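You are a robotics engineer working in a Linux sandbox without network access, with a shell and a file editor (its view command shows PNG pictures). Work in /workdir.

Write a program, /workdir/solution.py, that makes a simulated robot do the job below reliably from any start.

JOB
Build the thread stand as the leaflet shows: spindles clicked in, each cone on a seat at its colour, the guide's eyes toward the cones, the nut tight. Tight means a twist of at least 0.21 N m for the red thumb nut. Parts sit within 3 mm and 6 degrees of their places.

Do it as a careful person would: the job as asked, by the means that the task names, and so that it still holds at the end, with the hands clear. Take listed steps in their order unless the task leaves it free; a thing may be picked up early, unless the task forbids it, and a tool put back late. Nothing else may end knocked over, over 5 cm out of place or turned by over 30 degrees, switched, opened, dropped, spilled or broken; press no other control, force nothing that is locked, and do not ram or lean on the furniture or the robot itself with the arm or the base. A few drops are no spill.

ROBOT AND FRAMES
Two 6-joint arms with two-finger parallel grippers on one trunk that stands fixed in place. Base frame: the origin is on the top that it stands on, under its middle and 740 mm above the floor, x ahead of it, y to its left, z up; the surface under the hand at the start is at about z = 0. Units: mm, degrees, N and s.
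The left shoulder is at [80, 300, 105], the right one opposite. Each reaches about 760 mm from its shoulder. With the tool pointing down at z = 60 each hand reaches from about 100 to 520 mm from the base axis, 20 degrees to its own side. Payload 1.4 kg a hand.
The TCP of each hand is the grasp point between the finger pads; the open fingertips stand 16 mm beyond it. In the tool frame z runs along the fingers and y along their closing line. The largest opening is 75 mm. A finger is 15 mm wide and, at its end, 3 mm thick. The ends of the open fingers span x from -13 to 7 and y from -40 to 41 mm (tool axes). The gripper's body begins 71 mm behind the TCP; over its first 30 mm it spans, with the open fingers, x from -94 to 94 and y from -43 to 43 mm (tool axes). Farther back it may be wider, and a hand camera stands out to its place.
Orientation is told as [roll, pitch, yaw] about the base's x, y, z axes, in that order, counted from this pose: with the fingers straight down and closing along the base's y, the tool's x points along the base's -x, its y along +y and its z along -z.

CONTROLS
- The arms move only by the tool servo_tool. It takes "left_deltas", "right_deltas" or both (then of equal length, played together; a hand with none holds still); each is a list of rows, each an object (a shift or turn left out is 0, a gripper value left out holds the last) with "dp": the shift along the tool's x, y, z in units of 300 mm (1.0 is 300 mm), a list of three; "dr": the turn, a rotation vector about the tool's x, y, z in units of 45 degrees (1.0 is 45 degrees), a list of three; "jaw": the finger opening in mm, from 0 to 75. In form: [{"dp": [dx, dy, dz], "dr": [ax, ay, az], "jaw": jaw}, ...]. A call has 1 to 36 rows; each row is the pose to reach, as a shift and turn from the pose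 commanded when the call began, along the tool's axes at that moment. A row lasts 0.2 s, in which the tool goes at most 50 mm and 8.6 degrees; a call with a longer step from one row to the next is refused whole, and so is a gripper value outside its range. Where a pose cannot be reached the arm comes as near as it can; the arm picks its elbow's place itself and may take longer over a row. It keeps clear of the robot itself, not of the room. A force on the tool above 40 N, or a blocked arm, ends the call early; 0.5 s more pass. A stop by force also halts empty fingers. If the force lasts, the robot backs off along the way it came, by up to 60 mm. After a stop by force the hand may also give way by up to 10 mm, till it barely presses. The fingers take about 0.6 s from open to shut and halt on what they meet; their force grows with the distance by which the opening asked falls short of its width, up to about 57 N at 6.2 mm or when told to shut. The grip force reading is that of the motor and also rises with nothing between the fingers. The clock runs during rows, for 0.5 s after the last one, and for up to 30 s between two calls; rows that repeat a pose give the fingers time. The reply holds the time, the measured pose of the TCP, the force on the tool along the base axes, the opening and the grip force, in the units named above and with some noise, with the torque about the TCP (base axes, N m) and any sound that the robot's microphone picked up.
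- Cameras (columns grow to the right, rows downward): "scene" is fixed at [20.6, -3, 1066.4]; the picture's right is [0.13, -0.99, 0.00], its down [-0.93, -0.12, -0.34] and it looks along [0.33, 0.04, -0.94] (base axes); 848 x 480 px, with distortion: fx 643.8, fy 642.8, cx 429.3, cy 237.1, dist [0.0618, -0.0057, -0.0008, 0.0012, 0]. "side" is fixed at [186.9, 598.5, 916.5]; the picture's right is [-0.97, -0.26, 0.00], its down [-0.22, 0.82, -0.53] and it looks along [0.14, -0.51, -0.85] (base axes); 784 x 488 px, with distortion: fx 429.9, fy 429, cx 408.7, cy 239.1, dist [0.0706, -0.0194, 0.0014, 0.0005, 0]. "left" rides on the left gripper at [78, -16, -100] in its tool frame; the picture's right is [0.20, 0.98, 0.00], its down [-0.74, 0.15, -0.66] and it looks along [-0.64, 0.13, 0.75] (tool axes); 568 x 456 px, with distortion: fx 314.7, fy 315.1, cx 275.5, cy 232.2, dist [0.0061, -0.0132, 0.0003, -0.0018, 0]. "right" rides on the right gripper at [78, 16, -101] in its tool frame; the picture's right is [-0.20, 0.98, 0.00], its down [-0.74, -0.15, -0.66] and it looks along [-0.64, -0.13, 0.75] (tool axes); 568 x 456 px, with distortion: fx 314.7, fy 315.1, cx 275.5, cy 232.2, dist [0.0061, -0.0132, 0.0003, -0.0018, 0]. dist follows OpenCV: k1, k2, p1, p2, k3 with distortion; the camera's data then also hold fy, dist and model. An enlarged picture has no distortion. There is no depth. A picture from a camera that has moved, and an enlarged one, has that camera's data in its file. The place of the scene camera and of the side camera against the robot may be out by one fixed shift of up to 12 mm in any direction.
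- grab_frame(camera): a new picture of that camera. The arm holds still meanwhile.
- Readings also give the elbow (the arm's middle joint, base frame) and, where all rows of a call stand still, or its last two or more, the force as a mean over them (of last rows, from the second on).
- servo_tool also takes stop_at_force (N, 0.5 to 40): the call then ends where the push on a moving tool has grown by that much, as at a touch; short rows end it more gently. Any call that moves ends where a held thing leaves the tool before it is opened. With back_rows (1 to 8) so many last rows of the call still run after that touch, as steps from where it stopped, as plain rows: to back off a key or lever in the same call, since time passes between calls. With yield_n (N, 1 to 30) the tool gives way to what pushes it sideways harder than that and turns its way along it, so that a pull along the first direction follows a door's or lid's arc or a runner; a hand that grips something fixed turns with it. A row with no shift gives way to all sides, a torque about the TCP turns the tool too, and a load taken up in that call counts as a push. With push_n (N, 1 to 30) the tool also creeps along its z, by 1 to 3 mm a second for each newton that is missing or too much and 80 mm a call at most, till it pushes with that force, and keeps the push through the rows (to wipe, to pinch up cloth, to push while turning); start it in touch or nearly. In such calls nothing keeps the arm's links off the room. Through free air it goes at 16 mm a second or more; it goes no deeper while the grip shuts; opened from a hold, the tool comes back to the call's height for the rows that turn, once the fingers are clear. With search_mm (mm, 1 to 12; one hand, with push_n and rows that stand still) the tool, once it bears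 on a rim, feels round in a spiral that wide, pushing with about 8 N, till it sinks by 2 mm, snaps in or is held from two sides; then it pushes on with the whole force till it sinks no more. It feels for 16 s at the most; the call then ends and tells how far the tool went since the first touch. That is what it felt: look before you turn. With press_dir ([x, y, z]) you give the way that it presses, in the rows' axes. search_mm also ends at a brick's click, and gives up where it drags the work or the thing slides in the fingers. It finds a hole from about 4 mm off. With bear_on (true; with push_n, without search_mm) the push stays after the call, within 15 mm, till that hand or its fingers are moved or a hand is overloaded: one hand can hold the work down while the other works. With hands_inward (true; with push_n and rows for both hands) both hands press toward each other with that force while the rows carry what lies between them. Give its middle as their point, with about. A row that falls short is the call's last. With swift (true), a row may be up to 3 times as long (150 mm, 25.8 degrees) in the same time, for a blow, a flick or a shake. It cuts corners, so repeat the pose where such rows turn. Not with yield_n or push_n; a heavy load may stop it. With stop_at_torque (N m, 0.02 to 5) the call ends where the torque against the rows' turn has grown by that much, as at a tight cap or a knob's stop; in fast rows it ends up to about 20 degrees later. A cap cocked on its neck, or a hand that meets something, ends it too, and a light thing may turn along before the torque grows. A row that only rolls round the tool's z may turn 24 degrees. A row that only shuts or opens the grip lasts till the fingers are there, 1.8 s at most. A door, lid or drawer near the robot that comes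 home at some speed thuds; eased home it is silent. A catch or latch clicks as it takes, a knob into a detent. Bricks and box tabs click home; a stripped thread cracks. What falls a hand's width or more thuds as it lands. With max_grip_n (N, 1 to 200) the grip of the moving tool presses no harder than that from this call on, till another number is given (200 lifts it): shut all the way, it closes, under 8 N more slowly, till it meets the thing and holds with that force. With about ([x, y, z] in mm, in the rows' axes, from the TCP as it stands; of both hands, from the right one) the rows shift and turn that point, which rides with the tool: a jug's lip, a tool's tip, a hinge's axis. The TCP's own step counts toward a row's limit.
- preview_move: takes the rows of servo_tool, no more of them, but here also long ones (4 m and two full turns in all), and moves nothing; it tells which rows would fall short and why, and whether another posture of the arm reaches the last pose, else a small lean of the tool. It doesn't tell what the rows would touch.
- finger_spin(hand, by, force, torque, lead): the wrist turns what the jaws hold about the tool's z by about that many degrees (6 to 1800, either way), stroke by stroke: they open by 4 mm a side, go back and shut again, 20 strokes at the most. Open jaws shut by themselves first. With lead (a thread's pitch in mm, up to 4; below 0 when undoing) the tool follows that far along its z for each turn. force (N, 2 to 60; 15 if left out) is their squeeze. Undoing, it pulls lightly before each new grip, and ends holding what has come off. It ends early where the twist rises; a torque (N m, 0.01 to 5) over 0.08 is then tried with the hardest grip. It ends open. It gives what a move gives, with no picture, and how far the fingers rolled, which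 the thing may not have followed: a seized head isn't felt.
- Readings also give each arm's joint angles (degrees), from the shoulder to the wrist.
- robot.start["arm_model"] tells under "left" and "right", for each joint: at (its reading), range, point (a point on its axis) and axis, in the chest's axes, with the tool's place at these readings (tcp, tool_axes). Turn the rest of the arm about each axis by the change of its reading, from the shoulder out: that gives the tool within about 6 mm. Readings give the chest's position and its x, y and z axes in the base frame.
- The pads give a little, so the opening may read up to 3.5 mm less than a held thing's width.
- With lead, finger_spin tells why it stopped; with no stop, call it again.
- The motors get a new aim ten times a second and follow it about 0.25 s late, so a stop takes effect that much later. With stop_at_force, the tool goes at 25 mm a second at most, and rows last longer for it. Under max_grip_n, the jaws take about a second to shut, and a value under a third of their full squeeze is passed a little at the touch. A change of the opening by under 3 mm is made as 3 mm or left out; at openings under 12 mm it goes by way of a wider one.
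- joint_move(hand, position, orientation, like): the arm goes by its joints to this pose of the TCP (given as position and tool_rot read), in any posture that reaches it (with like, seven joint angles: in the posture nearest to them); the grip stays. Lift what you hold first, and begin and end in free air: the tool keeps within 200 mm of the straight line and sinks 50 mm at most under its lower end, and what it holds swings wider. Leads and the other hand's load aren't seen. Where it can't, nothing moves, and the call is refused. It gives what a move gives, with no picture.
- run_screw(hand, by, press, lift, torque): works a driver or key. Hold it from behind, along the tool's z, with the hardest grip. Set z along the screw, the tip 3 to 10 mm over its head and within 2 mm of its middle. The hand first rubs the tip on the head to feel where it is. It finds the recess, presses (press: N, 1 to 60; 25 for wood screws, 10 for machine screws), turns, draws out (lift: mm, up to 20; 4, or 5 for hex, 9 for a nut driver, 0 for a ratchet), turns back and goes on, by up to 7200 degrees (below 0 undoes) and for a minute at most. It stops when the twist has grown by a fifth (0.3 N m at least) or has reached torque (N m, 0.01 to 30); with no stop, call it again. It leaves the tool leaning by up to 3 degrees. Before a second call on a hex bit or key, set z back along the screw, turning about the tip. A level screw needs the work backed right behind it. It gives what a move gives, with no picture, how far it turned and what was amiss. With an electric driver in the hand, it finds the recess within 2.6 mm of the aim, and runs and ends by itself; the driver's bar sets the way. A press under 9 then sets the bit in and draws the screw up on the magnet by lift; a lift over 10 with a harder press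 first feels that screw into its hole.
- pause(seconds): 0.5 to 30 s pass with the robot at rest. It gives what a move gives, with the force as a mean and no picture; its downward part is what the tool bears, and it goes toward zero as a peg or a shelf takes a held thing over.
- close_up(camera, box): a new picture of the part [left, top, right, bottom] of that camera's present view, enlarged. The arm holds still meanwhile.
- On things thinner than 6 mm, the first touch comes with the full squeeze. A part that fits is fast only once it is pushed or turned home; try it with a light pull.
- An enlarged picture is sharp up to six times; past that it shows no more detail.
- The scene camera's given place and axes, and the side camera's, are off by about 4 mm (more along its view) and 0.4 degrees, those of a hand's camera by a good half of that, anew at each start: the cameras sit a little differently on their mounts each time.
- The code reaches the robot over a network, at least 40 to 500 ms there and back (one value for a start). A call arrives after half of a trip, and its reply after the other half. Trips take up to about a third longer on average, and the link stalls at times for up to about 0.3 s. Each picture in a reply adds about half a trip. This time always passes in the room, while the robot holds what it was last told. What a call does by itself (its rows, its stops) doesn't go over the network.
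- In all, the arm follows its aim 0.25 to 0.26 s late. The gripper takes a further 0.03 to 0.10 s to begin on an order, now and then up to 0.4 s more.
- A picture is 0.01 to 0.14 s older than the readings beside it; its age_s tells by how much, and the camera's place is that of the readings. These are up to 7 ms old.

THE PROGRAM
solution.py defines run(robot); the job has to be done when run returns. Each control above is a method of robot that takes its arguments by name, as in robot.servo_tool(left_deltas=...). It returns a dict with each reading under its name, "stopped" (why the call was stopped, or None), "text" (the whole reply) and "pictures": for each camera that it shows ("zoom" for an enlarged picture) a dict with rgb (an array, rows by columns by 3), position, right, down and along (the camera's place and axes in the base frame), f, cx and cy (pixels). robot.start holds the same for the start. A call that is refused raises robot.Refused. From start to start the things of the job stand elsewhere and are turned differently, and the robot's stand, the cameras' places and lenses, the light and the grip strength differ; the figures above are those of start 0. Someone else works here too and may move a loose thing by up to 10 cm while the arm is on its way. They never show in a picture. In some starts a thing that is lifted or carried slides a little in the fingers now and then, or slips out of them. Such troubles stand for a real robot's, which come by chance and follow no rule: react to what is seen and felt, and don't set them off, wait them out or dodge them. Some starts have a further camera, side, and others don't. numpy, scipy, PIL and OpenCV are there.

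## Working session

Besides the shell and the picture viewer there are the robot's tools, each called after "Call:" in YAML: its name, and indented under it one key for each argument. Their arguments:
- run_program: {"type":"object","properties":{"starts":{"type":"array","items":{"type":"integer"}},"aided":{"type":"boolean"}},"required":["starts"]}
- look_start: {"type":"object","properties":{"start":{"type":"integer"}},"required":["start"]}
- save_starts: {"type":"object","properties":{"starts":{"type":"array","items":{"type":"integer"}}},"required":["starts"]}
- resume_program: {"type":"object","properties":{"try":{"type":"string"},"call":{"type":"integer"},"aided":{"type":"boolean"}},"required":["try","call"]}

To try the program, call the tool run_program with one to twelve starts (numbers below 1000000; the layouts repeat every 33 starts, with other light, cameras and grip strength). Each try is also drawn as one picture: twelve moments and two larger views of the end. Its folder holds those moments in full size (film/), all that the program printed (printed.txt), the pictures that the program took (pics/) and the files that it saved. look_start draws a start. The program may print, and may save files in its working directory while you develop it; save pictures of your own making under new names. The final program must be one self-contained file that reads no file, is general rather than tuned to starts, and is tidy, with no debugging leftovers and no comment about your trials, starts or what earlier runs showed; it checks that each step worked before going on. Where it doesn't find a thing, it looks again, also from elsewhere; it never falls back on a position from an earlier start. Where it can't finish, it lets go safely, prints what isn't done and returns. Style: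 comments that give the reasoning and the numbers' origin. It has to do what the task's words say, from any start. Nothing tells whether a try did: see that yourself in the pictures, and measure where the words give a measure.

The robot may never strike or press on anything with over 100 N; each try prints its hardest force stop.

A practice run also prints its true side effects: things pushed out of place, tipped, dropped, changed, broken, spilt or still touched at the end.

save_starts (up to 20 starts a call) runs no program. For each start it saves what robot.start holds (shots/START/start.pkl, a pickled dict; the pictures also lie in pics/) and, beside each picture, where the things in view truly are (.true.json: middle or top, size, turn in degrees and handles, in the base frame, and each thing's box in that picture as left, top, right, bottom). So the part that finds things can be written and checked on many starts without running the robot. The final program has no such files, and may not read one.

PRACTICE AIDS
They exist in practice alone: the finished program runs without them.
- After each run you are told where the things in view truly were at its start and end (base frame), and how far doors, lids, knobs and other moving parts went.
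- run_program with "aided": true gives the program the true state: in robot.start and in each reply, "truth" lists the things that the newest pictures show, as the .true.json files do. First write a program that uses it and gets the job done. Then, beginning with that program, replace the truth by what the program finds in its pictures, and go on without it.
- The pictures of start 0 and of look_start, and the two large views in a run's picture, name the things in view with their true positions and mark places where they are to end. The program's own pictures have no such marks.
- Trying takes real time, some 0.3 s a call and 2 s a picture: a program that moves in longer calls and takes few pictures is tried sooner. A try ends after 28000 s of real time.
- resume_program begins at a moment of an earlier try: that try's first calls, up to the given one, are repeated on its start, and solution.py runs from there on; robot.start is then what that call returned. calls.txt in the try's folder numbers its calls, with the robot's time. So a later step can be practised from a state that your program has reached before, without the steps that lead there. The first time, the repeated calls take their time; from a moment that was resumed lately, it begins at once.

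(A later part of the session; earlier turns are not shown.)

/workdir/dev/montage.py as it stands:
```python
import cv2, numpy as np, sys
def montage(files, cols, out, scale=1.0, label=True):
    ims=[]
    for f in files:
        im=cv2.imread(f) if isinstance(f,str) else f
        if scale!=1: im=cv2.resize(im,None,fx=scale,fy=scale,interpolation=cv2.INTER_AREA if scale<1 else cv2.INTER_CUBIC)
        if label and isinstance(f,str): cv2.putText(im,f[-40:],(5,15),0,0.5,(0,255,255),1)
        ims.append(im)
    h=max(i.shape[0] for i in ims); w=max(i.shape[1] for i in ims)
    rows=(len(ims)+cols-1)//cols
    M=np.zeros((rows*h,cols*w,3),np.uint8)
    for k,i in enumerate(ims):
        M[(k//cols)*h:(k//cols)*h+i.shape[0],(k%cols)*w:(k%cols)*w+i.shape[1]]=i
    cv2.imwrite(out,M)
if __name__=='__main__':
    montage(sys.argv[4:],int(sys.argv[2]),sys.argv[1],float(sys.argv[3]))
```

```bash
cd /workdir; cat src/50_cell.py src/55_finding.py
```

```text
# ----------------------------------------------------------------------------------------------
# The cell: both arms, the cameras and all that is known to stand on the table.
# ----------------------------------------------------------------------------------------------
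FAR = 45.0  # clearances beyond this all count the same


def clearance(movers, obstacles):
    """The least gap between the movers, which have many poses each, and the obstacles."""
    points = np.concatenate([apply(m.T, m.shape.skin) for m in movers], -2).astype(np.float32)
    gaps = np.full(len(points), FAR)
    low, high = points.min(1), points.max(1)
    for thing in obstacles:
        corners = apply(thing.T, thing.shape.corners)
        lo, hi = corners.min(0) - FAR, corners.max(0) + FAR
        rows = np.flatnonzero(((high > lo) & (low < hi)).all(1))
        row, column = np.nonzero(((points[rows] > lo) & (points[rows] < hi)).all(2))
        if len(row):
            np.minimum.at(gaps, rows[row], thing.shape.gap(apply(inv(thing.T), points[rows[row], column])))
    return gaps


def canopy(height, with_leaflet=False):
    """Room to keep out of where it is not known what stands there: the table up to some height,
    and the strip beyond the arms' reach in which a leaflet may lean."""
    solids = [box((130, 900), (-900, 900), (0, height))]
    if with_leaflet:
        solids.append(Solid([(x, y, z) for y in (-900, 900) for x, z in ((510, 0), (670, 280), (900, 280), (900, 0))]))
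    return Thing("canopy", Shape(solids), np.eye(4))


class Cell:
    def __init__(self, robot):
        self.robot, self.reply = robot, robot.start
        self.random = np.random.default_rng(0)
        self.arms = [Arm(self, "left"), Arm(self, "right")]
        self.fixed = {name: picture for name, picture in robot.start["pictures"].items()
                      if name not in ("left", "right")}
        self.places = {name: camera_pose(picture) for name, picture in self.fixed.items()}
        self.lenses = {name: Lens(picture) for name, picture in robot.start["pictures"].items()}
        self.things, self.tables, self.clicks = [], {}, 0
        # The table, sunk a little as fingertips have to work right on it, and the scene camera's pole.
        self.fixtures = [Thing("table", Shape([box((-500, 1500), (-1500, 1500), (-100, -10))]), np.eye(4)),
                         Thing("pole", Shape([drum((65, 0), (65, 70)), drum((40, 0), (40, 1000))]), np.eye(4))]
        self.unknown = [canopy(205, True)]
        self.whim = 0.0  # chance in the plans' costs, so that a new attempt differs from one that failed

    def call(self, name, **arguments):
        try:
            reply = getattr(self.robot, name)(**arguments)
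        except self.robot.Refused as refusal:
            raise Trouble(f"{name} was refused: {refusal}")
        self.clicks += any(sound in reply["text"].partition("heard")[2] for sound in ("snap", "click"))
        if "left_position" in reply:
            self.reply = reply
            for arm in self.arms:
                arm.update()
        return reply

    def other(self, arm):
        return self.arms[arm is self.arms[0]]

    # Pictures.
    def view(self, eye, about=None, width=None):
        """A picture by an arm or a fixed camera; enlarged if a point and a width (mm) are given."""
        name = eye.name if isinstance(eye, Arm) else eye
        T = eye.tcp() @ eye.lens_mount() if isinstance(eye, Arm) else self.places[name]
        lens = self.lenses[name]
        if about is None:
            picture = self.call("grab_frame", camera=name)["pictures"][name]
        else:
            local = apply(inv(T), about)
            # Six times is the most that an enlarged picture resolves.
            half = np.clip(width / 2 * lens.focal[0] / max(local[2], 30), lens.size[1] / 12, lens.size[1] / 2)
            half = half * lens.size / lens.size[1]
            middle = np.clip(lens.project(local), half, lens.size - half)
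            frame = [int(round(v)) for v in (*(middle - half), *(middle + half))]
            picture = self.call("close_up", camera=name, box=frame)["pictures"]["zoom"]
        return View(picture, Thing(name, None, T), self.blockers(eye))

    def blockers(self, eye):
        return [part for arm in self.arms for part in arm.body()
                if not (arm is eye and part.name in ("camera", "bracket"))] + self.fixtures[1:] * (eye != "scene")

    # Keeping clear.
    def standing(self, *without):
        held = [arm.held for arm in self.arms]
        return [thing for thing in self.things if thing not in held and thing not in without]

    @contextlib.contextmanager
    def avoiding(self, things):
        before, self.unknown = self.unknown, self.unknown + things
        try:
            yield
        finally:
            self.unknown = before

    def room(self, arm, postures, opening=None, around=None):
        """For each posture, the arm's clearance. Unless the obstacles are given, all count, and
        so does what the arm carries."""
        opening = arm.gape() if opening is None else opening
        hand, camera, bracket, wrist, forearm = arm.body(postures, opening)[:5]
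        movers = [hand, camera, bracket]
        if around is None:
            other = self.other(arm)
            around = self.standing() + self.unknown + other.body() + [other.held] * bool(other.held)
            movers += [arm.held.at(hand.T @ arm.in_hand)] if arm.held else []
        around = around + self.fixtures
        # The links are only roughly known, so they keep 10 mm more.
        return np.min([arm.own_room(postures, opening), clearance(movers, around),
                       clearance([wrist, forearm], around) - 10, clearance([camera], self.fixtures) - 10], 0)

    def raised(self, arm, q, rise):
        """The posture with the hand so much higher; it tips outward where the wrist runs out."""
        T = arm.frames(q)[-1]
        inward = unit((arm.foot[:3, 3] - T[:3, 3]) * (1, 1, 0))
        for pull in (0, 30, 60, 100, 150):
            high = arm.joints_for(shift(UP * rise + inward * pull) @ T)
            if np.isfinite(high).all():
                return np.clip(high, LOW + 3 * DEG, HIGH - 3 * DEG)
        return q

    def rows_through(self, arm, corners):
        """Postures along straight lines in joint space, paced to 40 mm and 7 degrees a row."""
        fine = np.vstack([np.linspace(a, b, 30) for a, b in zip(corners, corners[1:])])
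        poses = links(arm.foot, fine)[-1]
        steps = twist_between(poses[:-1], poses[1:])
        rows = np.maximum.reduce([np.linalg.norm(steps[:, 3:], axis=1) / 40,
                                  np.linalg.norm(steps[:, :3], axis=1) / (7 * DEG),
                                  np.abs(np.diff(fine, axis=0)).max(1) / (9 * DEG)])
        done = np.r_[0, np.cumsum(rows + 1e-9)]
        # Three rows to speed up and three to slow down.
        speeds = np.minimum(1, np.minimum(*(np.arange(1, int(done[-1]) + 5)[::k] for k in (1, -1))) / 4)
        marks = np.cumsum(speeds) / speeds.sum() * done[-1]
        return np.stack([np.interp(marks, done, joint) for joint in fine.T], 1)

    def detours(self, arm, goal):
        """Lists of postures on the way to a goal: none, then both ends raised more and more, then
        with a posture in between that is drawn by lot."""
        heights = [arm.frames(q)[-1][2, 3] for q in (arm.q, goal)]
        yield []
        for height in (140, 200, 260, 320, 400):
            yield [self.raised(arm, q, max(height - z, 25)) for q, z in zip((arm.q, goal), heights)]
        vias = self.random.normal((arm.q + goal) / 2, 0.6, (400, 6))
        vias = vias[(joint_room(vias) > 5) & (links(arm.foot, vias)[-1][:, 2, 3] > 200)]
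        for k, via in enumerate(itertools.islice(self.free(arm, vias), 30)):
            rise = (0, 60, 120)[k % 3]
            yield [self.raised(arm, arm.q, rise), via, self.raised(arm, goal, rise)] if rise else [via]

    def route(self, arm, goal, opening=None, tries=36):
        """Rows to a posture that keep 25 mm from all things, less only near the two ends."""
        if joint_room(goal) < 0:
            return None
        best = (-np.inf, None)
        for tried, detour in enumerate(itertools.islice(self.detours(arm, goal), tries)):
            rows = self.rows_through(arm, [arm.q, *detour, goal])
            path = np.vstack([arm.q, rows])
            checked = np.vstack([path[0], np.stack([(path[1:] + path[:-1]) / 2, path[1:]], 1).reshape(-1, 6)])
            gaps = self.room(arm, checked, opening)
            places = links(arm.foot, checked)[-1][:, :3, 3]
            ends = [gaps[k] - 3 + 0.2 * np.linalg.norm(places - places[k], axis=1) for k in (0, -1)]
            spare = (gaps - np.minimum(np.minimum(*ends), 25)).min()
            if spare > best[0]:
                best = (spare, rows)
            if best[0] >= (0 if tried < 5 else -5):
                break
        return best[1] if best[0] > -8 else None

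    def travel(self, arm, goal, opening=None):
        rows = self.route(arm, goal, opening)
        if rows is None:
            raise Trouble(f"no free way for the {arm.name} arm")
        arm.follow(rows, opening)

    def park(self, arm):
        if np.abs(arm.parked() - arm.q).max() > 3 * DEG:
            self.travel(arm, arm.parked())

    # Looking.
    def outlooks(self, arm, target, distance, elevation, bearing=(-180, 180), count=20000):
        """Postures in which the hand's camera has the target in the half of its picture that
        the fingers leave free. The ranges tell where the camera may be, seen from the target."""
        far = self.random.uniform(*distance, count)
        up, around, roll, pitch, pan = (self.random.uniform(*span, count) * DEG for span in
                                        (elevation, bearing, (-180, 180), (-27, -12), (-20, 20)))
        T = shift(target) @ turn(2, around) @ turn(1, -up - np.pi / 2)
        T[:, :3, 3] -= T[:, :3, 2] * far[:, None]
        postures = arm.joints_for(T @ turn(2, roll) @ turn(1, pan) @ turn(0, pitch) @ inv(arm.lens_mount()))
        # Near its own foot the arm would refuse to go on.
        frames = links(arm.foot, np.nan_to_num(postures))
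        outside = np.min([np.linalg.norm((T[:, :2, 3] - arm.foot[:2, 3]), axis=1)
                          for T in (frames[-1], frames[-1] @ arm.mount)], 0) > 150
        return postures[(joint_room(postures) > 6) & outside & (np.abs(postures[:, 0]) < 100 * DEG)]

    def sight(self, arm, q, points, things, farthest=np.inf):
        """Which of the points the arm's camera would see from this posture."""
        hand, _, _, *arm_links = arm.body(q)
        T, lens = hand.T @ arm.lens_mount(), self.lenses[arm.name]
        local = apply(inv(T), points)
        seen = lens.holds(lens.project(local), 10) & (local[:, 2] > 0) & (np.linalg.norm(local, axis=1) < farthest)
        seen[seen] = ~hidden(points[seen], T[:3, 3], [hand, *arm_links, *self.other(arm).body(), *things])
        return seen

    def go_and_look(self, arm, postures, points, things, costs=0.0, needed=0.85):
        """Goes to the nearest of the postures that is free and shows the points."""
        costs = costs + np.linalg.norm((postures - arm.q) * (1, 1, 1, 0.7, 0.7, 0.5), axis=1)
        ranked = []
        for q in itertools.islice(self.free(arm, postures[np.argsort(costs)]), 120):
            share = self.sight(arm, q, points, things).mean()
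            if share > 0.3:
                ranked.append((-min(share, needed), len(ranked), q))
            if sum(entry[0] == -needed for entry in ranked) == 3:
                break
        for _, _, q in sorted(ranked)[:6]:
            rows = self.route(arm, q, tries=6)
            if rows is not None:
                arm.follow(rows)
                return True
        return False

    def free(self, arm, postures):
        """Those of the postures, in their order, that keep 20 mm from everything."""
        for first in range(0, len(postures), 40):
            batch = postures[first:first + 40]
            # A camera has no need to dip among the cones.
            above = clearance(arm.body(batch)[:2], [canopy(105)])
            yield from batch[np.minimum(self.room(arm, batch) - 10, above) > 20]


# ----------------------------------------------------------------------------------------------
# Finding. Colour tells roughly where a thing may be, and its edges then confirm and place it.
# ----------------------------------------------------------------------------------------------
# A tint is a colour's logarithm: green, red over green and blue over green, each less the table's
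# in the same camera. That takes out the light's and the camera's cast.
TINTS = {"table": (0, 0, 0), "shade": (-0.6, 0.02, 0), "white": (0.52, 0.23, 0.07), "grey": (-0.08, 0.18, 0.14),
         "black": (-0.8, 0.19, 0.08), "wood": (-0.12, 0.42, -0.2), "red": (-0.7, 1.25, 0),
         "teal": (0.1, -0.25, 0.04), "pink": (-0.2, 0.59, 0.15), "purple": (-0.84, 0.53, 0.73),
         "yellow": (-0.07, 0.33, -0.8)}
THREADS = ("teal", "pink", "purple", "yellow", "black")
LAYERS = (2, 10, 18, 28, 50, 80, 140, 220)
GRID = 4.0


def logs(rgb):
    r, g, b = np.moveaxis(np.log(np.maximum(rgb, 0) + 4), -1, 0)
    return np.stack([g, r - g, b - g], -1)


def table_colours(views):
    """For each camera, the middle colour of the work area, most of which is bare table."""
    points = np.array([(x, y, 0.0) for x in range(150, 520, 12) for y in range(-500, 500, 12)])
    samples = collections.defaultdict(list)
    for view in views:
        samples[view.camera.name].append(logs(view.sample(view.project(points)[None])[0])[view.sees(points)])
    return {name: np.median(np.vstack(rows), 0) for name, rows in samples.items()}


def tint_gaps(colours, names=TINTS):
    """How unlike each of the named tints the colours are. Brightness counts less, as shading moves it."""
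    return np.linalg.norm((colours[..., None, :] - [TINTS[name] for name in names]) * (0.3, 1, 1), axis=-1)


def tint_picture(view, table):
    """The number of the nearest tint for each pixel."""
    colours = logs(view.image) - table
    bare = np.abs(colours[..., 1:]).max(-1) < 0.05
    if bare.mean() > 0.05:
        colours[..., 0] -= np.median(colours[bare, 0])
    return tint_gaps(colours).argmin(-1).astype(np.uint8)


def yaws(step, span=360):
    return turn(2, np.arange(0, span, step) * DEG)


def look_over(cell, low, high, times):
    """Takes pictures from above till each point of an area that a hand can reach is in so many."""
    points = np.array([(x, y, 10.0) for x in np.arange(low[0], high[0], 25) for y in np.arange(low[1], high[1], 25)])
    reaches = np.array([np.linalg.norm(points - arm.foot[:3, 3], axis=1) for arm in cell.arms])
    lacking = times * ((reaches.min(0) > 80) & (reaches.min(0) < 640) & (np.linalg.norm(points, axis=1) > 110))
    views = []
    for arm, reach in zip(cell.arms, reaches):
        mine = (reach <= reaches.min(0)) | bool(cell.other(arm).held)
        if not (lacking * mine).any():
            continue
        postures = np.vstack([cell.outlooks(arm, target, (300, 560), (50, 88), count=1000)
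                              for target in cell.random.choice(points[lacking * mine > 0], 40)])
        postures = np.array(list(itertools.islice(cell.free(arm, cell.random.permutation(postures)), 300)))
        covers = np.array([cell.sight(arm, q, points, cell.standing(), 680) for q in postures])
        while len(postures):
            gains = covers @ (np.maximum(lacking, 0) * mine)
            k = np.argmax(gains / (2 + np.abs(postures - arm.q).max(1)))
            if gains[k] < 4 + 0.008 * len(points):
                break
            rows = cell.route(arm, postures[k], tries=6)
            if rows is not None:
                arm.follow(rows)
                views.append(cell.view(arm))
                views[-1].blockers += [each.held.at(each.held.T) for each in cell.arms if each.held]
                lacking = lacking - covers[k]
            covers[k] = False
        cell.park(arm)
    cell.tables = table_colours(views) | cell.tables
    return views


class Survey:
    """For points in layers over an area, the share of the pictures that show each tint there.
    Inside a thing, all of them show its tint."""

    def __init__(self, views, tables, low, high):
        self.views = views
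        self.points = np.stack(np.meshgrid(LAYERS, *(np.arange(a, b, GRID) for a, b in zip(low, high)),
                                           indexing="ij"), -1)[..., [1, 2, 0]]
        counts = np.zeros((len(TINTS), *self.points.shape[:3]), np.float32)
        coarse = self.points[:, ::3, ::3]
        for view in views:
            seen = view.sees(coarse.reshape(-1, 3)).reshape(coarse.shape[:3]).repeat(3, 1).repeat(3, 2)
            cells = np.nonzero(seen[:, 1:counts.shape[2], 1:counts.shape[3]])
            u, v = np.clip(view.project(self.points[cells]) + 0.5, 0, view.lens.size - 1).astype(int).T
            counts[(tint_picture(view, tables[view.camera.name])[v, u], *cells)] += 1
        self.shares = dict(zip(TINTS, counts / (counts.sum(0) + 0.3)))

    def places(self, shape, tints, poses, known):
        """Scores and poses, best first, at which the shape is filled with its tint and its foot is
        not ringed by it. The poses tell how it may lie; they are shifted all over the area."""
        share = sum(self.shares[tint] for tint in tints.split())
        for thing in known:
            near = np.linalg.norm(self.points - thing.middle(), axis=-1) < thing.size() / 2 + 6
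            near[near] = thing.shape.gap(apply(inv(thing.T), self.points[near])) < 4
            share[near] = 0
        half = int(np.linalg.norm(shape.corners, axis=1).max() / GRID) + 6
        plane = np.moveaxis(np.mgrid[-half:half + 1, -half:half + 1, :1] * GRID, 0, -1)[:, :, 0]
        scores = np.zeros((len(poses), *share.shape[1:]), np.float32)
        for score, T in zip(scores, poses):
            gaps = np.array([shape.gap(apply(inv(T), plane + UP * z)) for z in LAYERS])
            inside = gaps <= 0
            around = (gaps > 8) & (gaps < 20) & (inside.any((1, 2)).cumsum() == 1)[:, None, None]
            for layer, kernel in zip(share, inside / inside.sum() - around / around.sum()):
                if kernel.any():
                    score += cv2.filter2D(layer, -1, kernel.astype(np.float32), borderType=cv2.BORDER_CONSTANT)
        best, which = scores.max(0), scores.argmax(0)
        peaks = np.argwhere((best == cv2.dilate(best, np.ones((half // 2 + 1,) * 2, np.uint8))) & (best > 0.15))
        return sorted(((best[i, j], shift(*self.points[0, i, j, :2], 0) @ poses[which[i, j]]) for i, j in peaks),
                      key=lambda place: -place[0])

    def confirm(self, thing, known, reaches):
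        """Fits a thing that lies about right to the edges. Returns the share of them that it found."""
        views = [view for view in self.views if len(view.outline(thing, known)[0]) > 20]
        for reach in reaches:
            angles = np.arange(-3, 4) * 0.5 * reach / thing.size() if thing.size() > 90 else [0]
            turns = inv(thing.T) @ [nudged(thing.T, np.r_[UP * angle, 0, 0, 0]) for angle in angles]
            sweep(views, thing, turns, reach, reach / 5, known)
        thing.cov = lying(thing)
        for _ in range(2):
            fit(views, [thing], 4, known)
        return sweep(views, thing.at(thing.T), KEYED, 1, 2, known)

    def find(self, name, shape, tint, poses, known, variants=KEYED):
        """The best match for a thing, or None. Variants are turns that its colour cannot tell apart."""
        best, merit = None, 0
        for colour, T in self.places(shape, tint, poses, known)[:5]:
            for variant in variants if colour + 1.5 > merit else ():
                thing = Thing(name, shape, T @ variant)
                # The leaflet's white merges with the wall's, so its colour places it poorly.
                edges = self.confirm(thing, known, (60, 20) if shape is LEAFLET else (8 + thing.size() / 30,))
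                note("candidate", [thing], float(colour), float(edges))
                if edges > 0.42 and thing.seen > 20 and colour + 2 * edges > merit:
                    best = thing
                    merit = best.merit = colour + 2 * edges
        return best


def lying(thing):
    """How a thing may differ from where it was found. Only the bar may lie off the table top."""
    cov = spread(np.eye(4), (0.01, 0.01, 3), (6, 6, 0.2))
    if thing.shape is BAR:
        cov += spread(thing.T, (1, 4, 4), (0, 0, 0)) + spread(np.eye(4), (0, 0, 0), (0, 0, 7))
    return cov


TABLE, WORK_AREA = ((40, -720), (800, 720)), ((110, -680), (640, 680))
END_FOR_END = turn(2, [0, np.pi])


def bar_rolls(*degrees):
    return [shift(5.8 * UP) @ flip @ turn(0, roll * DEG) @ shift(-5.8 * UP) for roll in degrees for flip in END_FOR_END]


def find_rack(survey, known):
    """The rack with the five spindles and the mast, which stand in it 42 mm apart. They tell it
    from the bar's wooden rest. Bright steel mirrors the table, so only its edges show."""
    known, best, merit = list(known), [], 0.3
    for _ in range(2):
        rack = survey.find("rack", RACK, "wood", yaws(4, 180), known)
        if not rack:
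            break
        known.append(rack)
        for T in rack.T @ END_FOR_END:
            load = [Thing("mast", MAST, T @ shift(105, 0, 7)),
                    *(Thing("spindle", SPINDLE, T @ shift(x, 0, 9)) for x in range(-105, 64, 42))]
            # The mast shows by what rises above the spindles.
            low = Thing("spindles", Shape([box((90, 120), (-15, 15), (0, 110))]), T)
            score = np.average([sweep(survey.views, part.at(part.T), KEYED, 3, 1.5, known + [low] * (part is load[0]))
                                for part in load], weights=(3, 1, 1, 1, 1, 1))
            note("rack end", float(score))
            if score > merit:
                best, merit = [rack, *load], score
    return best


def first_look(cell):
    """The base, to calibrate on, and the rack, whose mast is the one tall part. They are sought in
    one picture at a time, as the cameras' places do not agree yet."""
    fixed = [cell.view(name) for name in cell.fixed]
    cell.tables = table_colours(fixed)
    base, load = None, []
    for views in (lambda: fixed, lambda: look_over(cell, *WORK_AREA, 2)):
        for view in views():
            survey = Survey([view], cell.tables, *TABLE)
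            if not base or base.support < 0.7 or base.seen < 150:
                base = survey.find("base", BASE, "white", yaws(4, 180), [], END_FOR_END)
            load = load or find_rack(survey, [])
            if load and base and base.support >= 0.7 and base.seen >= 150:
                return base, load[0]
    raise Trouble("the base and the rack are not to be seen")


def find_all(cell, views):
    """All that the pictures show, the base first. Large things come first, as they hide others."""
    survey, known = Survey(views, cell.tables, *TABLE), cell.things[:1]

    def seek(name, shape, tint, poses, variants=KEYED):
        known.extend(filter(None, [survey.find(name, shape, tint, poses, known, variants)]))

    seek("leaflet", LEAFLET, "white", turn(2, np.arange(-130, -49, 4) * DEG))
    known += find_rack(survey, known)
    seek("bar", BAR, "black", shift(7 * UP) @ yaws(3, 180), bar_rolls(0, -90))
    seek("rest", REST, "wood", yaws(4, 180))
    for tint in THREADS:
        seek(f"{tint} cone", CONE, tint, KEYED)
    for _ in HOLES:
        seek("seat", SEAT, "grey", KEYED)
    seek("nut", NUT, "red", KEYED)
    # What stands on the table sets the cameras right, and these then give the bar's height.
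    loose = [thing for thing in known[1:] if thing.cov is not None]
    for view in views:
        view.camera.cov = spread(view.camera.T, [0.3] * 3, [2.5] * 3)
    for thing in loose:
        thing.cov = lying(thing)
    fit(views, [known[0].at(known[0].T), *loose], 4, [thing for thing in known[1:] if thing not in loose])
    return known


def read_marks(cell, views):
    """The thread colour that belongs at each hole, from the marks on the base's front edge."""
    base, gaps = cell.things[0], []
    for x, _ in HOLES:
        points = apply(base.T, [(x + along, -55.5, PLATE_TOP) for along in (-8, 0, 8)])
        colours = [logs(view.sample(view.project(points)[None])[0]) - cell.tables[view.camera.name]
                   for view in views if view.sees(points, cell.things[1:]).all()]
        if not colours:
            return None
        gaps.append(tint_gaps(np.median(np.vstack(colours), 0), THREADS))
    note("marks", np.array(gaps).round(2).tolist())
    return [THREADS[k] for k in linear_sum_assignment(gaps)[1]]
```

```bash
cd /workdir; sed -n '/^\[541\]/,$p' runs/029_start40/notes.txt | cut -c1-260 | head -80; grep -n "found" runs/029_start40/notes.txt | cut -c1-1500; cat dev/ov.py; cat dev/devtools.py
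```

```text
[541] STATE mast clock 1139
[541] PLAN relay bar 12.20 inf [] None
[541] PLAN bar 12.20 [('left', 20, 25), ('right', 12, 90)]
[545] inspect <bar [497.8 -50.8  13.7] lean 4.9 yaw 89.8 sup 0.26/63> rot[ 0.14 -0.01  0.3 ] mm[ -0.51 -11.78   0.92] ov_072.jpg
[545] TROUBLE the bar is not where it was , line 2398, in fit_part
    install(cell, fetch(cell, part, site), site)
                  ~~~~~^^^^^^^^^^^^^^^^^^
  File "solution.py", line 2367, in fetch
    return take_up(cell, part, best.moves)
  File "solution.py", line 1855, in take_up
    take_hold(cell, moves[0].arm, part, moves[0].grip)
    ~~~~~~~~~^^^^^^^^^^^^^^^^^^^^^^^^^^^^^^^^^^^^^^^^^
  File "solution.py", line 1798, in take_hold
    inspect(cell, arm, part, 12)
    ~~~~~~~^^^^^^^^^^^^^^^^^^^^^
  File "solution.py", line 1785, in inspect
    raise Lost(part, "is not where it was")
<run_path>.Lost: the bar is not where it was

[572] candidate <bar [ 471.4 -185.7    9.1] lean 0.6 yaw 86.1 sup 0.24/638> 0.48 0.34
[572] candidate <bar [ 477.5 -180.8    7.9] lean 0.4 yaw -89.7 sup 0.21/564> 0.48 0.32
[572] candidate <bar [ 476.9 -181.8   17.4] lean 91.1 yaw 86.9 sup 0.23/520> 0.48 0.30
[572] candidate <bar [ 474.9 -181.9   15.4] lean 89.6 yaw -96.8 sup 0.24/449> 0.48 0.30
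[572] candidate <bar [ 476.6 -120.4    7.1] lean 1.2 yaw 89.0 sup 0.26/704> 0.47 0.38
[572] candidate <bar [ 479.2 -111.3    4.8] lean 0.6 yaw -92.1 sup 0.26/674> 0.47 0.35
[572] candidate <bar [ 498.6 -122.1   10.6] lean 90.7 yaw 87.2 sup 0.26/576> 0.47 0.36
[572] candidate <bar [ 483.3 -122.1   13.5] lean 89.8 yaw -95.6 sup 0.29/503> 0.47 0.35
[628] candidate <bar [ 472.2 -183.1    8.3] lean 0.5 yaw 87.6 sup 0.19/839> 0.51 0.31
[628] candidate <bar [ 476.4 -178.7    4.4] lean 2.0 yaw -90.4 sup 0.23/959> 0.51 0.32
[628] candidate <bar [ 477.3 -173.3   13.2] lean 90.4 yaw 81.6 sup 0.18/695> 0.51 0.30
[628] candidate <bar [ 475.7 -183.7   13.6] lean 89.8 yaw -95.7 sup 0.21/610> 0.51 0.29
[628] candidate <bar [529.5 709.8   7.5] lean 1.7 yaw 171.5 sup 0.11/141> 0.16 0.19
[628] candidate <bar [532.2 710.1   6.5] lean 1.2 yaw -8.0 sup 0.08/111> 0.16 0.16
[628] candidate <bar [525.9 714.3  14.6] lean 89.9 yaw -177.3 sup 0.10/129> 0.16 0.20
[628] candidate <bar [524.5 705.8  12.2] lean 90.7 yaw 2.0 sup 0.11/107> 0.16 0.21
[628] candidate <bar [158.7 626.6   4.4] lean 2.4 yaw 118.5 sup 0.13/197> 0.16 0.18
[628] candidate <bar [154.4 634.5   7.9] lean 0.5 yaw -61.6 sup 0.14/207> 0.16 0.20
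[628] candidate <bar [162.1 629.8  16.4] lean 90.6 yaw 119.1 sup 0.26/213> 0.16 0.33
[628] candidate <bar [173.3 629.   13.3] lean 90.7 yaw -64.8 sup 0.14/117> 0.16 0.23
[628] candidate <bar [420.  631.2   7.6] lean 0.7 yaw 88.9 sup 0.11/293> 0.16 0.14
[628] candidate <bar [424.8 638.6   6.5] lean 0.6 yaw -92.2 sup 0.10/250> 0.16 0.16
[628] candidate <bar [441.4 623.5  12.8] lean 89.1 yaw 85.4 sup 0.10/257> 0.16 0.14
[628] candidate <bar [430.1 624.9  11.6] lean 90.6 yaw -90.1 sup 0.14/218> 0.16 0.14
[628] candidate <bar [427.6 565.8   8.5] lean 0.6 yaw 94.6 sup 0.08/204> 0.15 0.12
[628] candidate <bar [438.9 567.4   6.1] lean 1.6 yaw -89.7 sup 0.09/253> 0.15 0.13
[628] candidate <bar [439.3 559.8  16.5] lean 90.4 yaw 85.2 sup 0.08/202> 0.15 0.13
[628] candidate <bar [425.8 571.   10.7] lean 91.1 yaw -95.2 sup 0.08/126> 0.15 0.12
74:[94] found 16 <base [ 362.5 -154.8    0.1] lean 0.0 yaw -90.4 sup 0.99/346> <leaflet [ 580.8 -225.6    0.1] lean 0.0 yaw -93.9 sup 1.00/220> <rack [ 476.8 -463.6   -0.3] lean 0.0 yaw 89.7 sup 0.78/389> <mast [ 476.  -569.1    6.7] lean 0.0 yaw -90.4 sup -1.00/-1> <spindle [ 477.4 -359.1    8.7] lean 0.0 yaw -90.4 sup -1.00/-1> <spindle [ 477.2 -401.1    8.7] lean 0.0 yaw -90.4 sup -1.00/-1> <spindle [ 476.9 -443.1    8.7] lean 0.0 yaw -90.4 sup -1.00/-1> <spindle [ 476.6 -485.1    8.7] lean 0.0 yaw -90.4 sup -1.00/-1> <spindle [ 476.3 -527.1    8.7] lean 0.0 yaw -90.4 sup -1.00/-1> <bar [498.3 -39.   12.7] lean 4.7 yaw 89.5 sup 0.93/1137> <rest [494.7  98.4   0. ] lean 0.0 yaw 90.1 sup 0.76/91> <teal cone [287.6 297.7   0.4] lean 0.0 yaw -5.9 sup 0.92/1164> <pink cone [406.6 127.    0.8] lean 0.0 yaw 3.8 sup 0.91/773> <purple cone [297.7 198.1   0.4] lean 0.0 yaw 0.6 sup 0.91/971> <yellow cone [133.4  -5.5  -0. ] lean 0.0 yaw -2.8 sup 0.92/401>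 <black cone [144.5 162.9  -0. ] lean 0.0 yaw -7.9 sup 0.84/482> <seat [ 384.7 -419.5   -0.3] lean 0.0 yaw 0.2 sup 0.90/612> <seat [ 398.4 -628.6    0.3] lean 0.0 yaw 0.3 sup 0.91/472> <seat [ 171.4 -395.5   -0.2] lean 0.0 yaw -0.1 sup 0.95/445> <seat [ 214.  -511.6   -0.1] lean 0.0 yaw -0.0 sup 0.90/416> <seat [ 106.8 -592.7   -0.1] lean 0.0 yaw 0.1 sup 0.97/281> <nut [ 485.8 -261.7    0. ] lean 0.0 yaw -0.0 sup 0.99/164>
import sys; sys.path.insert(0,'/workdir/dev')
import cv2,glob
from montage import montage
run=glob.glob(f'/workdir/runs/{int(sys.argv[1]):03d}_*' if sys.argv[1].isdigit() else f'/workdir/runs/{sys.argv[1]}')[0]
montage([cv2.imread(f'{run}/ov_{int(i):03d}.jpg') for i in sys.argv[4:]],int(sys.argv[2]),'/workdir/dev/m1.png',float(sys.argv[3]))


# ---- development only ----
import os, pickle, time, traceback
np.set_printoptions(precision=2, suppress=True, linewidth=200)
class Spy:
    def __init__(s, robot):
        s.r = robot; s.start = robot.start; s.Refused = robot.Refused; s.log = []; s.n = 0; s.clock = 0
    def __getattr__(s, name):
        def f(**k):
            t = time.time()
            try: r = getattr(s.r, name)(**k)
            except s.Refused as e:
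                s.log.append(dict(name=name, args=k, refused=str(e))); raise
            s.n += 1; s.clock = r.get('clock', s.clock)
            lite = dict(r); lite['pictures'] = {c: {a: b for a, b in p.items() if a != 'rgb'} for c, p in r.get('pictures', {}).items()}
            s.log.append(dict(name=name, args=k, reply=lite, n=s.n, dt=time.time() - t))
            for l in r['text'].split('\n'):
                if l and name not in ('close_up', 'grab_frame') and not l.startswith(('clock', 'left_', 'right_', 'chest', 'left joints', 'right joints', 'truth')): say('   |', l[:200])
            return r
        return f
SPY = None; NOTE_N = [0]; LINES = []; DRAW = [True]
def say(*a):
    LINES.append(f'[{SPY.n if SPY else 0}] ' + ' '.join(str(x) for x in a))
    if ECHO[0]: print(LINES[-1])
ECHO = [False]
def overlay(view, things, others=()):
    im = np.ascontiguousarray(np.clip(view.image, 0, 255).astype(np.uint8)[..., ::-1])
    for t in things:
        pts, px, nr, col = view.outline(t, [*things, *others])
        if not len(pts): continue
        sc = view.scale(pts.mean(0)); off = view.find_edges(px, nr, col, 1.5 + 0.15 * sc)
        for p, o in zip(px, off):
            cv2.circle(im, (int(round(p[0] * 8)), int(round(p[1] * 8))), 8, (0, 255, 0) if abs(o) < 0.8 + 0.15 * sc else (0, 0, 255), -1, cv2.LINE_AA, 3)
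    return im
def note(*a):
    out = []; views = things = None
    for x in a:
        if isinstance(x, list) and x and isinstance(x[0], View): views = x
        elif isinstance(x, list) and x and isinstance(x[0], Thing):
            things = x; out += [f'<{t.name} {t.T[:3, 3].round(1)} lean {lean_of(t.T) / DEG:.1f} yaw {yaw_of(t.T) / DEG:.1f} sup {getattr(t, "support", -1):.2f}/{getattr(t, "seen", -1)}>' for t in x]
        elif isinstance(x, np.ndarray) and x.shape == (6,) and np.abs(x[:3]).max() < 0.5: out.append(f'rot{(x[:3] / DEG).round(2)} mm{x[3:].round(2)}')
        elif isinstance(x, (float, np.floating)): out.append(f'{x:.2f}')
        else: out.append(x)
    if views and things and DRAW[0]:
        NOTE_N[0] += 1; os.makedirs('ov', exist_ok=True)
        ims = [overlay(v, things, [t for t in CELL[0].things if all(np.abs(t.T - u.T).max() > 8 or t.shape is not u.shape for u in things)] if CELL[0] else ()) for v in views]; H = max(i.shape[0] for i in ims)
        name = f'ov_{NOTE_N[0]:03d}.jpg'
        cv2.imwrite(name, np.hstack([np.pad(i, ((0, H - i.shape[0]), (0, 2), (0, 0))) for i in ims]), [1, 85]); out.append(name)
    say(*out)
CELL = [None]
def truth_things(start):
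    return start.get('truth', [])
def dev_run(robot, body):
    global SPY
    SPY = Spy(robot); t0 = time.time(); c0 = time.process_time()
    try: body(SPY)
    except Exception:
        say(traceback.format_exc()); print(traceback.format_exc()[-900:])
    finally:
        start = dict(robot.start)
        pickle.dump(dict(start=start, log=SPY.log), open('log.pkl', 'wb'))
        open('notes.txt', 'w').write('\n'.join(LINES) + '\n')
        print(f'calls {SPY.n} clock {SPY.clock:.0f} real {time.time() - t0:.0f} cpu {time.process_time() - c0:.0f}')
```

View /workdir/runs/029_start40/film.png

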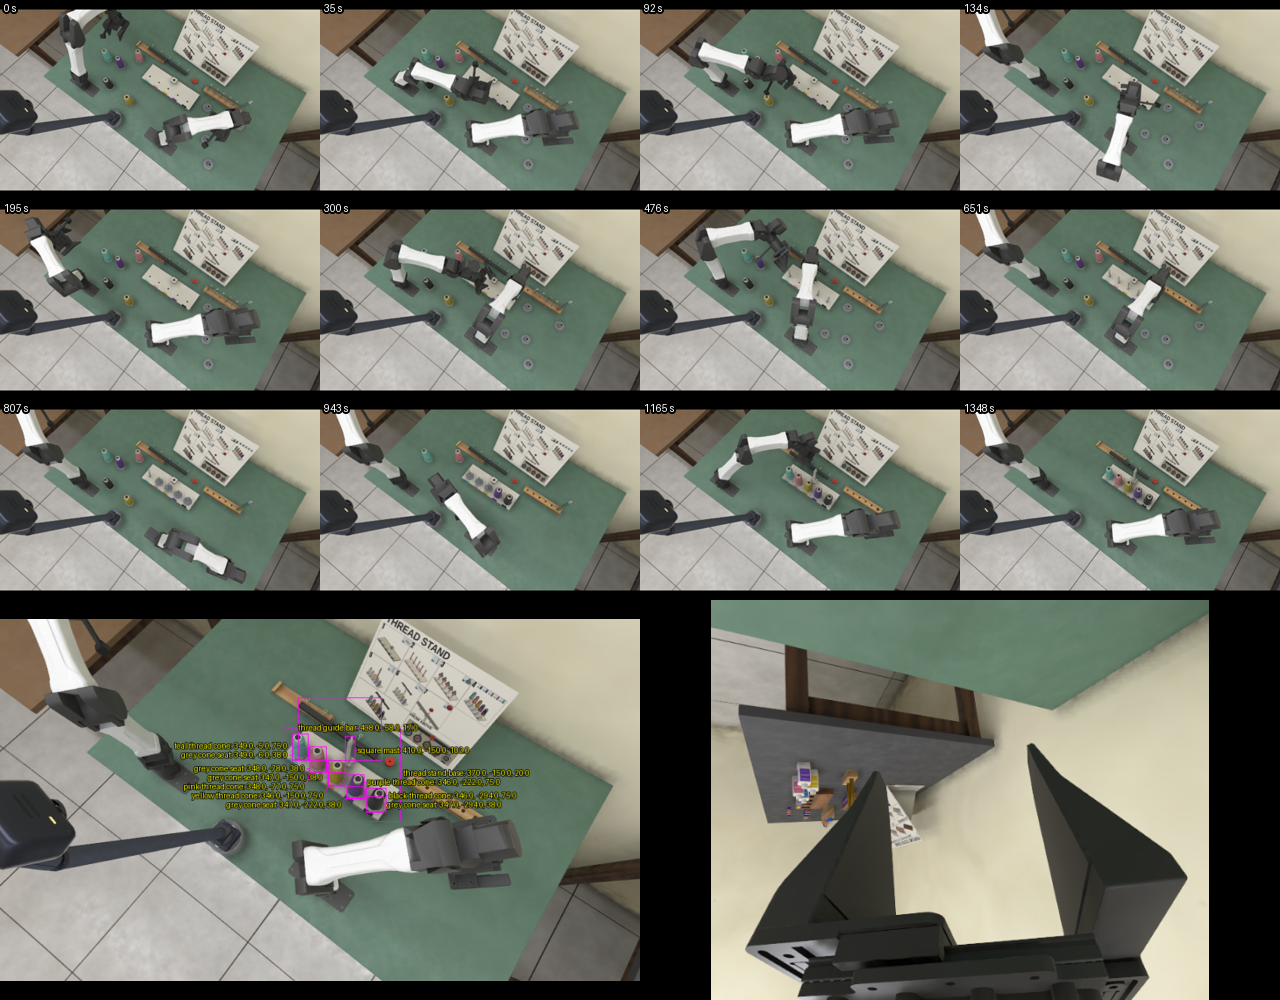

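```bash
cd /workdir; cat dev/off.py; cat dev/xlib.py dev/x11.py; ls runs/029_start40 | head -30; ls runs/029_start40/pics | tail -12; cat dev/montage.py
```

```text
import sys; sys.path.insert(0,'/workdir/dev')
from fake import *
from montage import montage
np.set_printoptions(precision=2,suppress=True,linewidth=170)
def build(*extra):
    src=''.join(open(f).read() for f in sorted(glob.glob('/workdir/src/*.py')))+''.join(open('/workdir/dev/'+f).read() for f in ('devtools.py',)+extra)
    p=f'/tmp/w/sol_{os.getpid()}.py'; open(p,'w').write(src); m=load_module(p); m.ECHO[0]=True; return m
def run_views(m,run,errors=None,only=None):
    """all pictures of a run as Views with calibrated cameras: {n:(view,eye,q,way)}"""
    R=Replay(run); c=m.Cell(R); c.unknown=[]
    if errors is None: errors=pickle.load(open(R.dir+'/cal.pkl','rb'))['errors']
    for a,e in zip(c.arms,errors): a.errors=e
    out={}
    for e in R.log:
        if 'refused' in e: continue
        if 'left_position' in e['reply']:
            c.reply=e['reply']; [a.update() for a in c.arms]
        if e['reply']['pictures'] and (only is None or e['n'] in only):
            name=e['args']['camera']; eye={'left':c.arms[0],'right':c.arms[1]}.get(name,name)
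            T=eye.tcp()@eye.lens_mount() if name in('left','right') else c.places[name]
            v=m.View(list(R.reply(e)['pictures'].values())[0],m.Thing(name,None,T),c.blockers(eye)); v.tcps=[a.tcp() for a in c.arms]; v.reply=c.reply
            v.rgb=list(R.reply(e)['pictures'].values())[0]['rgb']; out[e['n']]=v
    return c,out
def plane(v,O,ex,ey,xs,ys,s,step=None,gain=1):
    """picture of the plane O + x ex + y ey, with a mm grid"""
    x=np.arange(xs[0],xs[1],1/s); y=np.arange(ys[1],ys[0],-1/s); X,Y=np.meshgrid(x,y)
    P=np.array(O,float)+X[...,None]*np.array(ex)+Y[...,None]*np.array(ey); px=v.project(P).astype(np.float32)
    im=cv2.remap(np.ascontiguousarray(v.rgb[...,::-1]),px[...,0],px[...,1],cv2.INTER_CUBIC)
    if gain!=1: im=(255*(im/255.)**gain).astype(np.uint8)
    if step:
        g=im.copy()
        for a in np.arange(np.ceil(xs[0]/step)*step,xs[1],step): u=int(round((a-xs[0])*s)); cv2.line(g,(u,0),(u,len(y)),(255,255,0),1)
        for a in np.arange(np.ceil(ys[0]/step)*step,ys[1],step): u=int(round((ys[1]-a)*s)); cv2.line(g,(0,u),(len(x),u),(255,255,0),1)
        im=cv2.addWeighted(im,.75,g,.25,0)
        for a in np.arange(np.ceil(xs[0]/step/2)*step*2,xs[1],2*step): cv2.putText(im,f'{a:g}',(int((a-xs[0])*s)-5,10),0,.35,(0,0,255),1)
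        for a in np.arange(np.ceil(ys[0]/step/2)*step*2,ys[1],2*step): cv2.putText(im,f'{a:g}',(0,int((ys[1]-a)*s)+4),0,.35,(0,0,255),1)
    return im
def tile(ims,cols,out='/workdir/dev/m1.png',scale=1): montage(ims,cols,out,scale)
def side(m,v,T,xs,zs,s,step,gain=1):
    d=v.camera.T[:3,3]-T[:3,3]; ex=m.unit(np.cross(T[:3,2],d)); return plane(v,T[:3,3],ex,T[:3,2],xs,zs,s,step,gain)
def tune(m,make,p0,cases,reach=3,rounds=4,sd=2.):
    """cases: list of (views, T, cov). Fits shape parameters and poses together."""
    from scipy.optimize import least_squares
    p=np.array(p0,float); Ts=[c[1] for c in cases]; n=len(p)
    for r in range(rounds):
        data=[]; S=make(*p); dS=[make(*(p+1e-3*e)) for e in np.eye(n)]
        for k,(vs,T0,cov) in enumerate(cases):
            for v in vs:
                eye=m.apply(m.inv(Ts[k]),v.camera.T[:3,3]); rows=S.edges(eye); t=m.Thing('x',S,Ts[k])
                pts,px,nr,col=v.outline(t)
                if not len(pts): continue
                loc=m.apply(m.inv(Ts[k]),pts); sc=v.scale(pts.mean(0)); off=v.find_edges(px,nr,col,max(2,reach*sc*.55**r))
                G=[]
                for s2 in dS:
                    e2=s2.edges(eye)[:,:3]; i=np.linalg.norm(loc[:,None]-e2[None],axis=2).argmin(1); d=(e2[i]-loc)/1e-3; d[np.linalg.norm(d,axis=1)>20]=0; G.append(d)
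                ok=np.isfinite(off); data.append((k,v,loc[ok],np.array(G)[:,ok],nr[ok],((px*nr).sum(1)+off)[ok],sc))
        def res(x):
            o=[]
            for k,v,loc,G,nr,goal,sc in data:
                o.append(((v.project(m.apply(m.nudged(Ts[k],x[n+6*k:n+6*k+6]),loc+np.tensordot(x[:n],G,1)))*nr).sum(1)-goal)/(.3+.05*sc))
            for k,(vs,T0,cov) in enumerate(cases): o.append(np.linalg.cholesky(np.linalg.inv(cov)).T@m.twist_between(T0,m.nudged(Ts[k],x[n+6*k:n+6*k+6])))
            return np.r_[np.concatenate(o),(p+x[:n]-p0)/sd]
        s=least_squares(res,np.zeros(n+6*len(cases)),loss='soft_l1',x_scale='jac'); p=p+s.x[:n]; Ts=[m.nudged(T,s.x[n+6*k:n+6*k+6]) for k,T in enumerate(Ts)]
    print('params',p,'+-',np.sqrt(np.diag(np.linalg.pinv(s.jac.T@s.jac)))[:n]); return p,Ts
def resumed_views(m,run,first='010_start0',only=None):
    global Replay
    _R=Replay
    def R2(r):
        x=_R(r); x.start=pickle.load(open(f'/workdir/runs/{first}/log.pkl','rb'))['start']; return x
    Replay=R2
    try: return run_views(m,run,only=only)
    finally: Replay=_R
def from_truth(t):
    shape = {'thread stand base': BASE, 'grey cone seat': SEAT, 'square mast': MAST, 'thread guide bar': BAR, 'steel spindle': SPINDLE}.get(t['name'], CONE if 'cone' in t['name'] else NUT)
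    name = {BASE: 'base', SEAT: 'seat', MAST: 'mast', BAR: 'bar', SPINDLE: 'spindle', NUT: 'nut'}.get(shape, t['name'].split()[0] + ' cone')
    T = level(*t['centre'][:2], t['foot_top_z'][0], t['yaw'] * DEG)
    if shape is BAR: T = T @ shift(0, 12.7, 0)
    return Thing(name, shape, T)
def truth_world(truth, leaflet=(566, 83, -94.5), nut=None):
    things = [from_truth(t) for t in truth if 'spindle' not in t['name']]
    things.sort(key=lambda t: t.name != 'base')
    mast = [t for t in things if t.name == 'mast'][0]; x, y = mast.T[:2, 3]
    things += [Thing('spindle', SPINDLE, level(x, y + 42 * k, 9)) for k in range(5, 0, -1)]
    things.append(Thing('rack', RACK, level(x, y + 105, 0, -90 * DEG)))
    things.append(Thing('leaflet', LEAFLET, level(*leaflet[:2], 0, leaflet[2] * DEG)))
    if nut and not [t for t in things if t.name == 'nut']: things.append(Thing('nut', NUT, level(*nut)))
    return things
def save_state(cell, name):
    idx = lambda t: None if t is None else cell.things.index(t)
    st = dict(n=SPY.n, tables=cell.tables, colours=getattr(cell, 'colours', None), things=[(t.name, t.T, t.site and (idx(t.site.target), t.site.pose, t.site.depth)) for t in cell.things],
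              arms=[dict(errors=a.errors, aim=a.aim, way=a.way, mount=a.mount, in_hand=a.in_hand, hold=a.hold, held=idx(a.held)) for a in cell.arms])
    pickle.dump(st, open(f'state_{SPY.n}.pkl', 'wb')); say('STATE', name, f'clock {SPY.clock:.0f}')
def checkpoint(cell, name): save_state(cell, name)
def shape_named(n): return CONE if 'cone' in n else dict(base=BASE, seat=SEAT, mast=MAST, bar=BAR, spindle=SPINDLE, nut=NUT, rack=RACK, rest=REST, leaflet=LEAFLET)[n]
def load_state(robot, run, n, first=None):
    st = pickle.load(open(f'/workdir/runs/{run}/state_{n}.pkl', 'rb')); first = pickle.load(open(f'/workdir/runs/{first or run}/log.pkl', 'rb'))['start']
    now = robot.start; robot.start = first; cell = CELL[0] = Cell(robot); cell.reply = now; cell.unknown = []; robot.n = n
    cell.things = [Thing(n, shape_named(n), T) for n, T, _ in st['things']]; cell.tables = st['tables']; cell.colours = st['colours']
    for t, (_, _, s) in zip(cell.things, st['things']): t.site = s and Site(cell.things[s[0]], *s[1:])
    for a, s in zip(cell.arms, st['arms']):
        a.q = solve_joints(a.foot, a.read_pose()); h = s.pop('held'); a.__dict__.update(s); a.held = None if h is None else cell.things[h]
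    return cell
def named(cell, n): return [t for t in cell.things if t.name == n]
_run, _Cell, _ready = run, Cell, get_ready
def get_ready(cell):
    CELL[0] = cell; DRAW[0] = False
    cell.colours = ready(cell); DRAW[0] = type(cell.robot.r).__name__ != "Fake"; save_state(cell, 'ready'); return cell.colours
ready = _ready
def body(robot):
    try: _run(robot)
    finally: print('fitted', sum(bool(t.site) for t in CELL[0].things))
def run(robot): dev_run(robot, body)
calls.txt
film
film.png
log.pkl
notes.txt
ov
ov_001.jpg
ov_002.jpg
ov_003.jpg
ov_004.jpg
ov_005.jpg
ov_006.jpg
ov_007.jpg
ov_008.jpg
ov_009.jpg
ov_010.jpg
ov_011.jpg
ov_012.jpg
ov_013.jpg
ov_014.jpg
ov_015.jpg
ov_016.jpg
ov_017.jpg
ov_018.jpg
ov_019.jpg
ov_020.jpg
ov_021.jpg
ov_022.jpg
ov_023.jpg
ov_024.jpg
675_right.json
675_right.png
677_right.json
677_right.png
679_right.json
679_right.png
681_right.json
681_right.png
683_right.json
683_right.png
685_right.json
685_right.png
import cv2, numpy as np, sys
def montage(files, cols, out, scale=1.0, label=True):
    ims=[]
    for f in files:
        im=cv2.imread(f) if isinstance(f,str) else f
        if scale!=1: im=cv2.resize(im,None,fx=scale,fy=scale,interpolation=cv2.INTER_AREA if scale<1 else cv2.INTER_CUBIC)
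        if label and isinstance(f,str): cv2.putText(im,f[-40:],(5,15),0,0.5,(0,255,255),1)
        ims.append(im)
    h=max(i.shape[0] for i in ims); w=max(i.shape[1] for i in ims)
    rows=(len(ims)+cols-1)//cols
    M=np.zeros((rows*h,cols*w,3),np.uint8)
    for k,i in enumerate(ims):
        M[(k//cols)*h:(k//cols)*h+i.shape[0],(k%cols)*w:(k%cols)*w+i.shape[1]]=i
    cv2.imwrite(out,M)
if __name__=='__main__':
    montage(sys.argv[4:],int(sys.argv[2]),sys.argv[1],float(sys.argv[3]))
```

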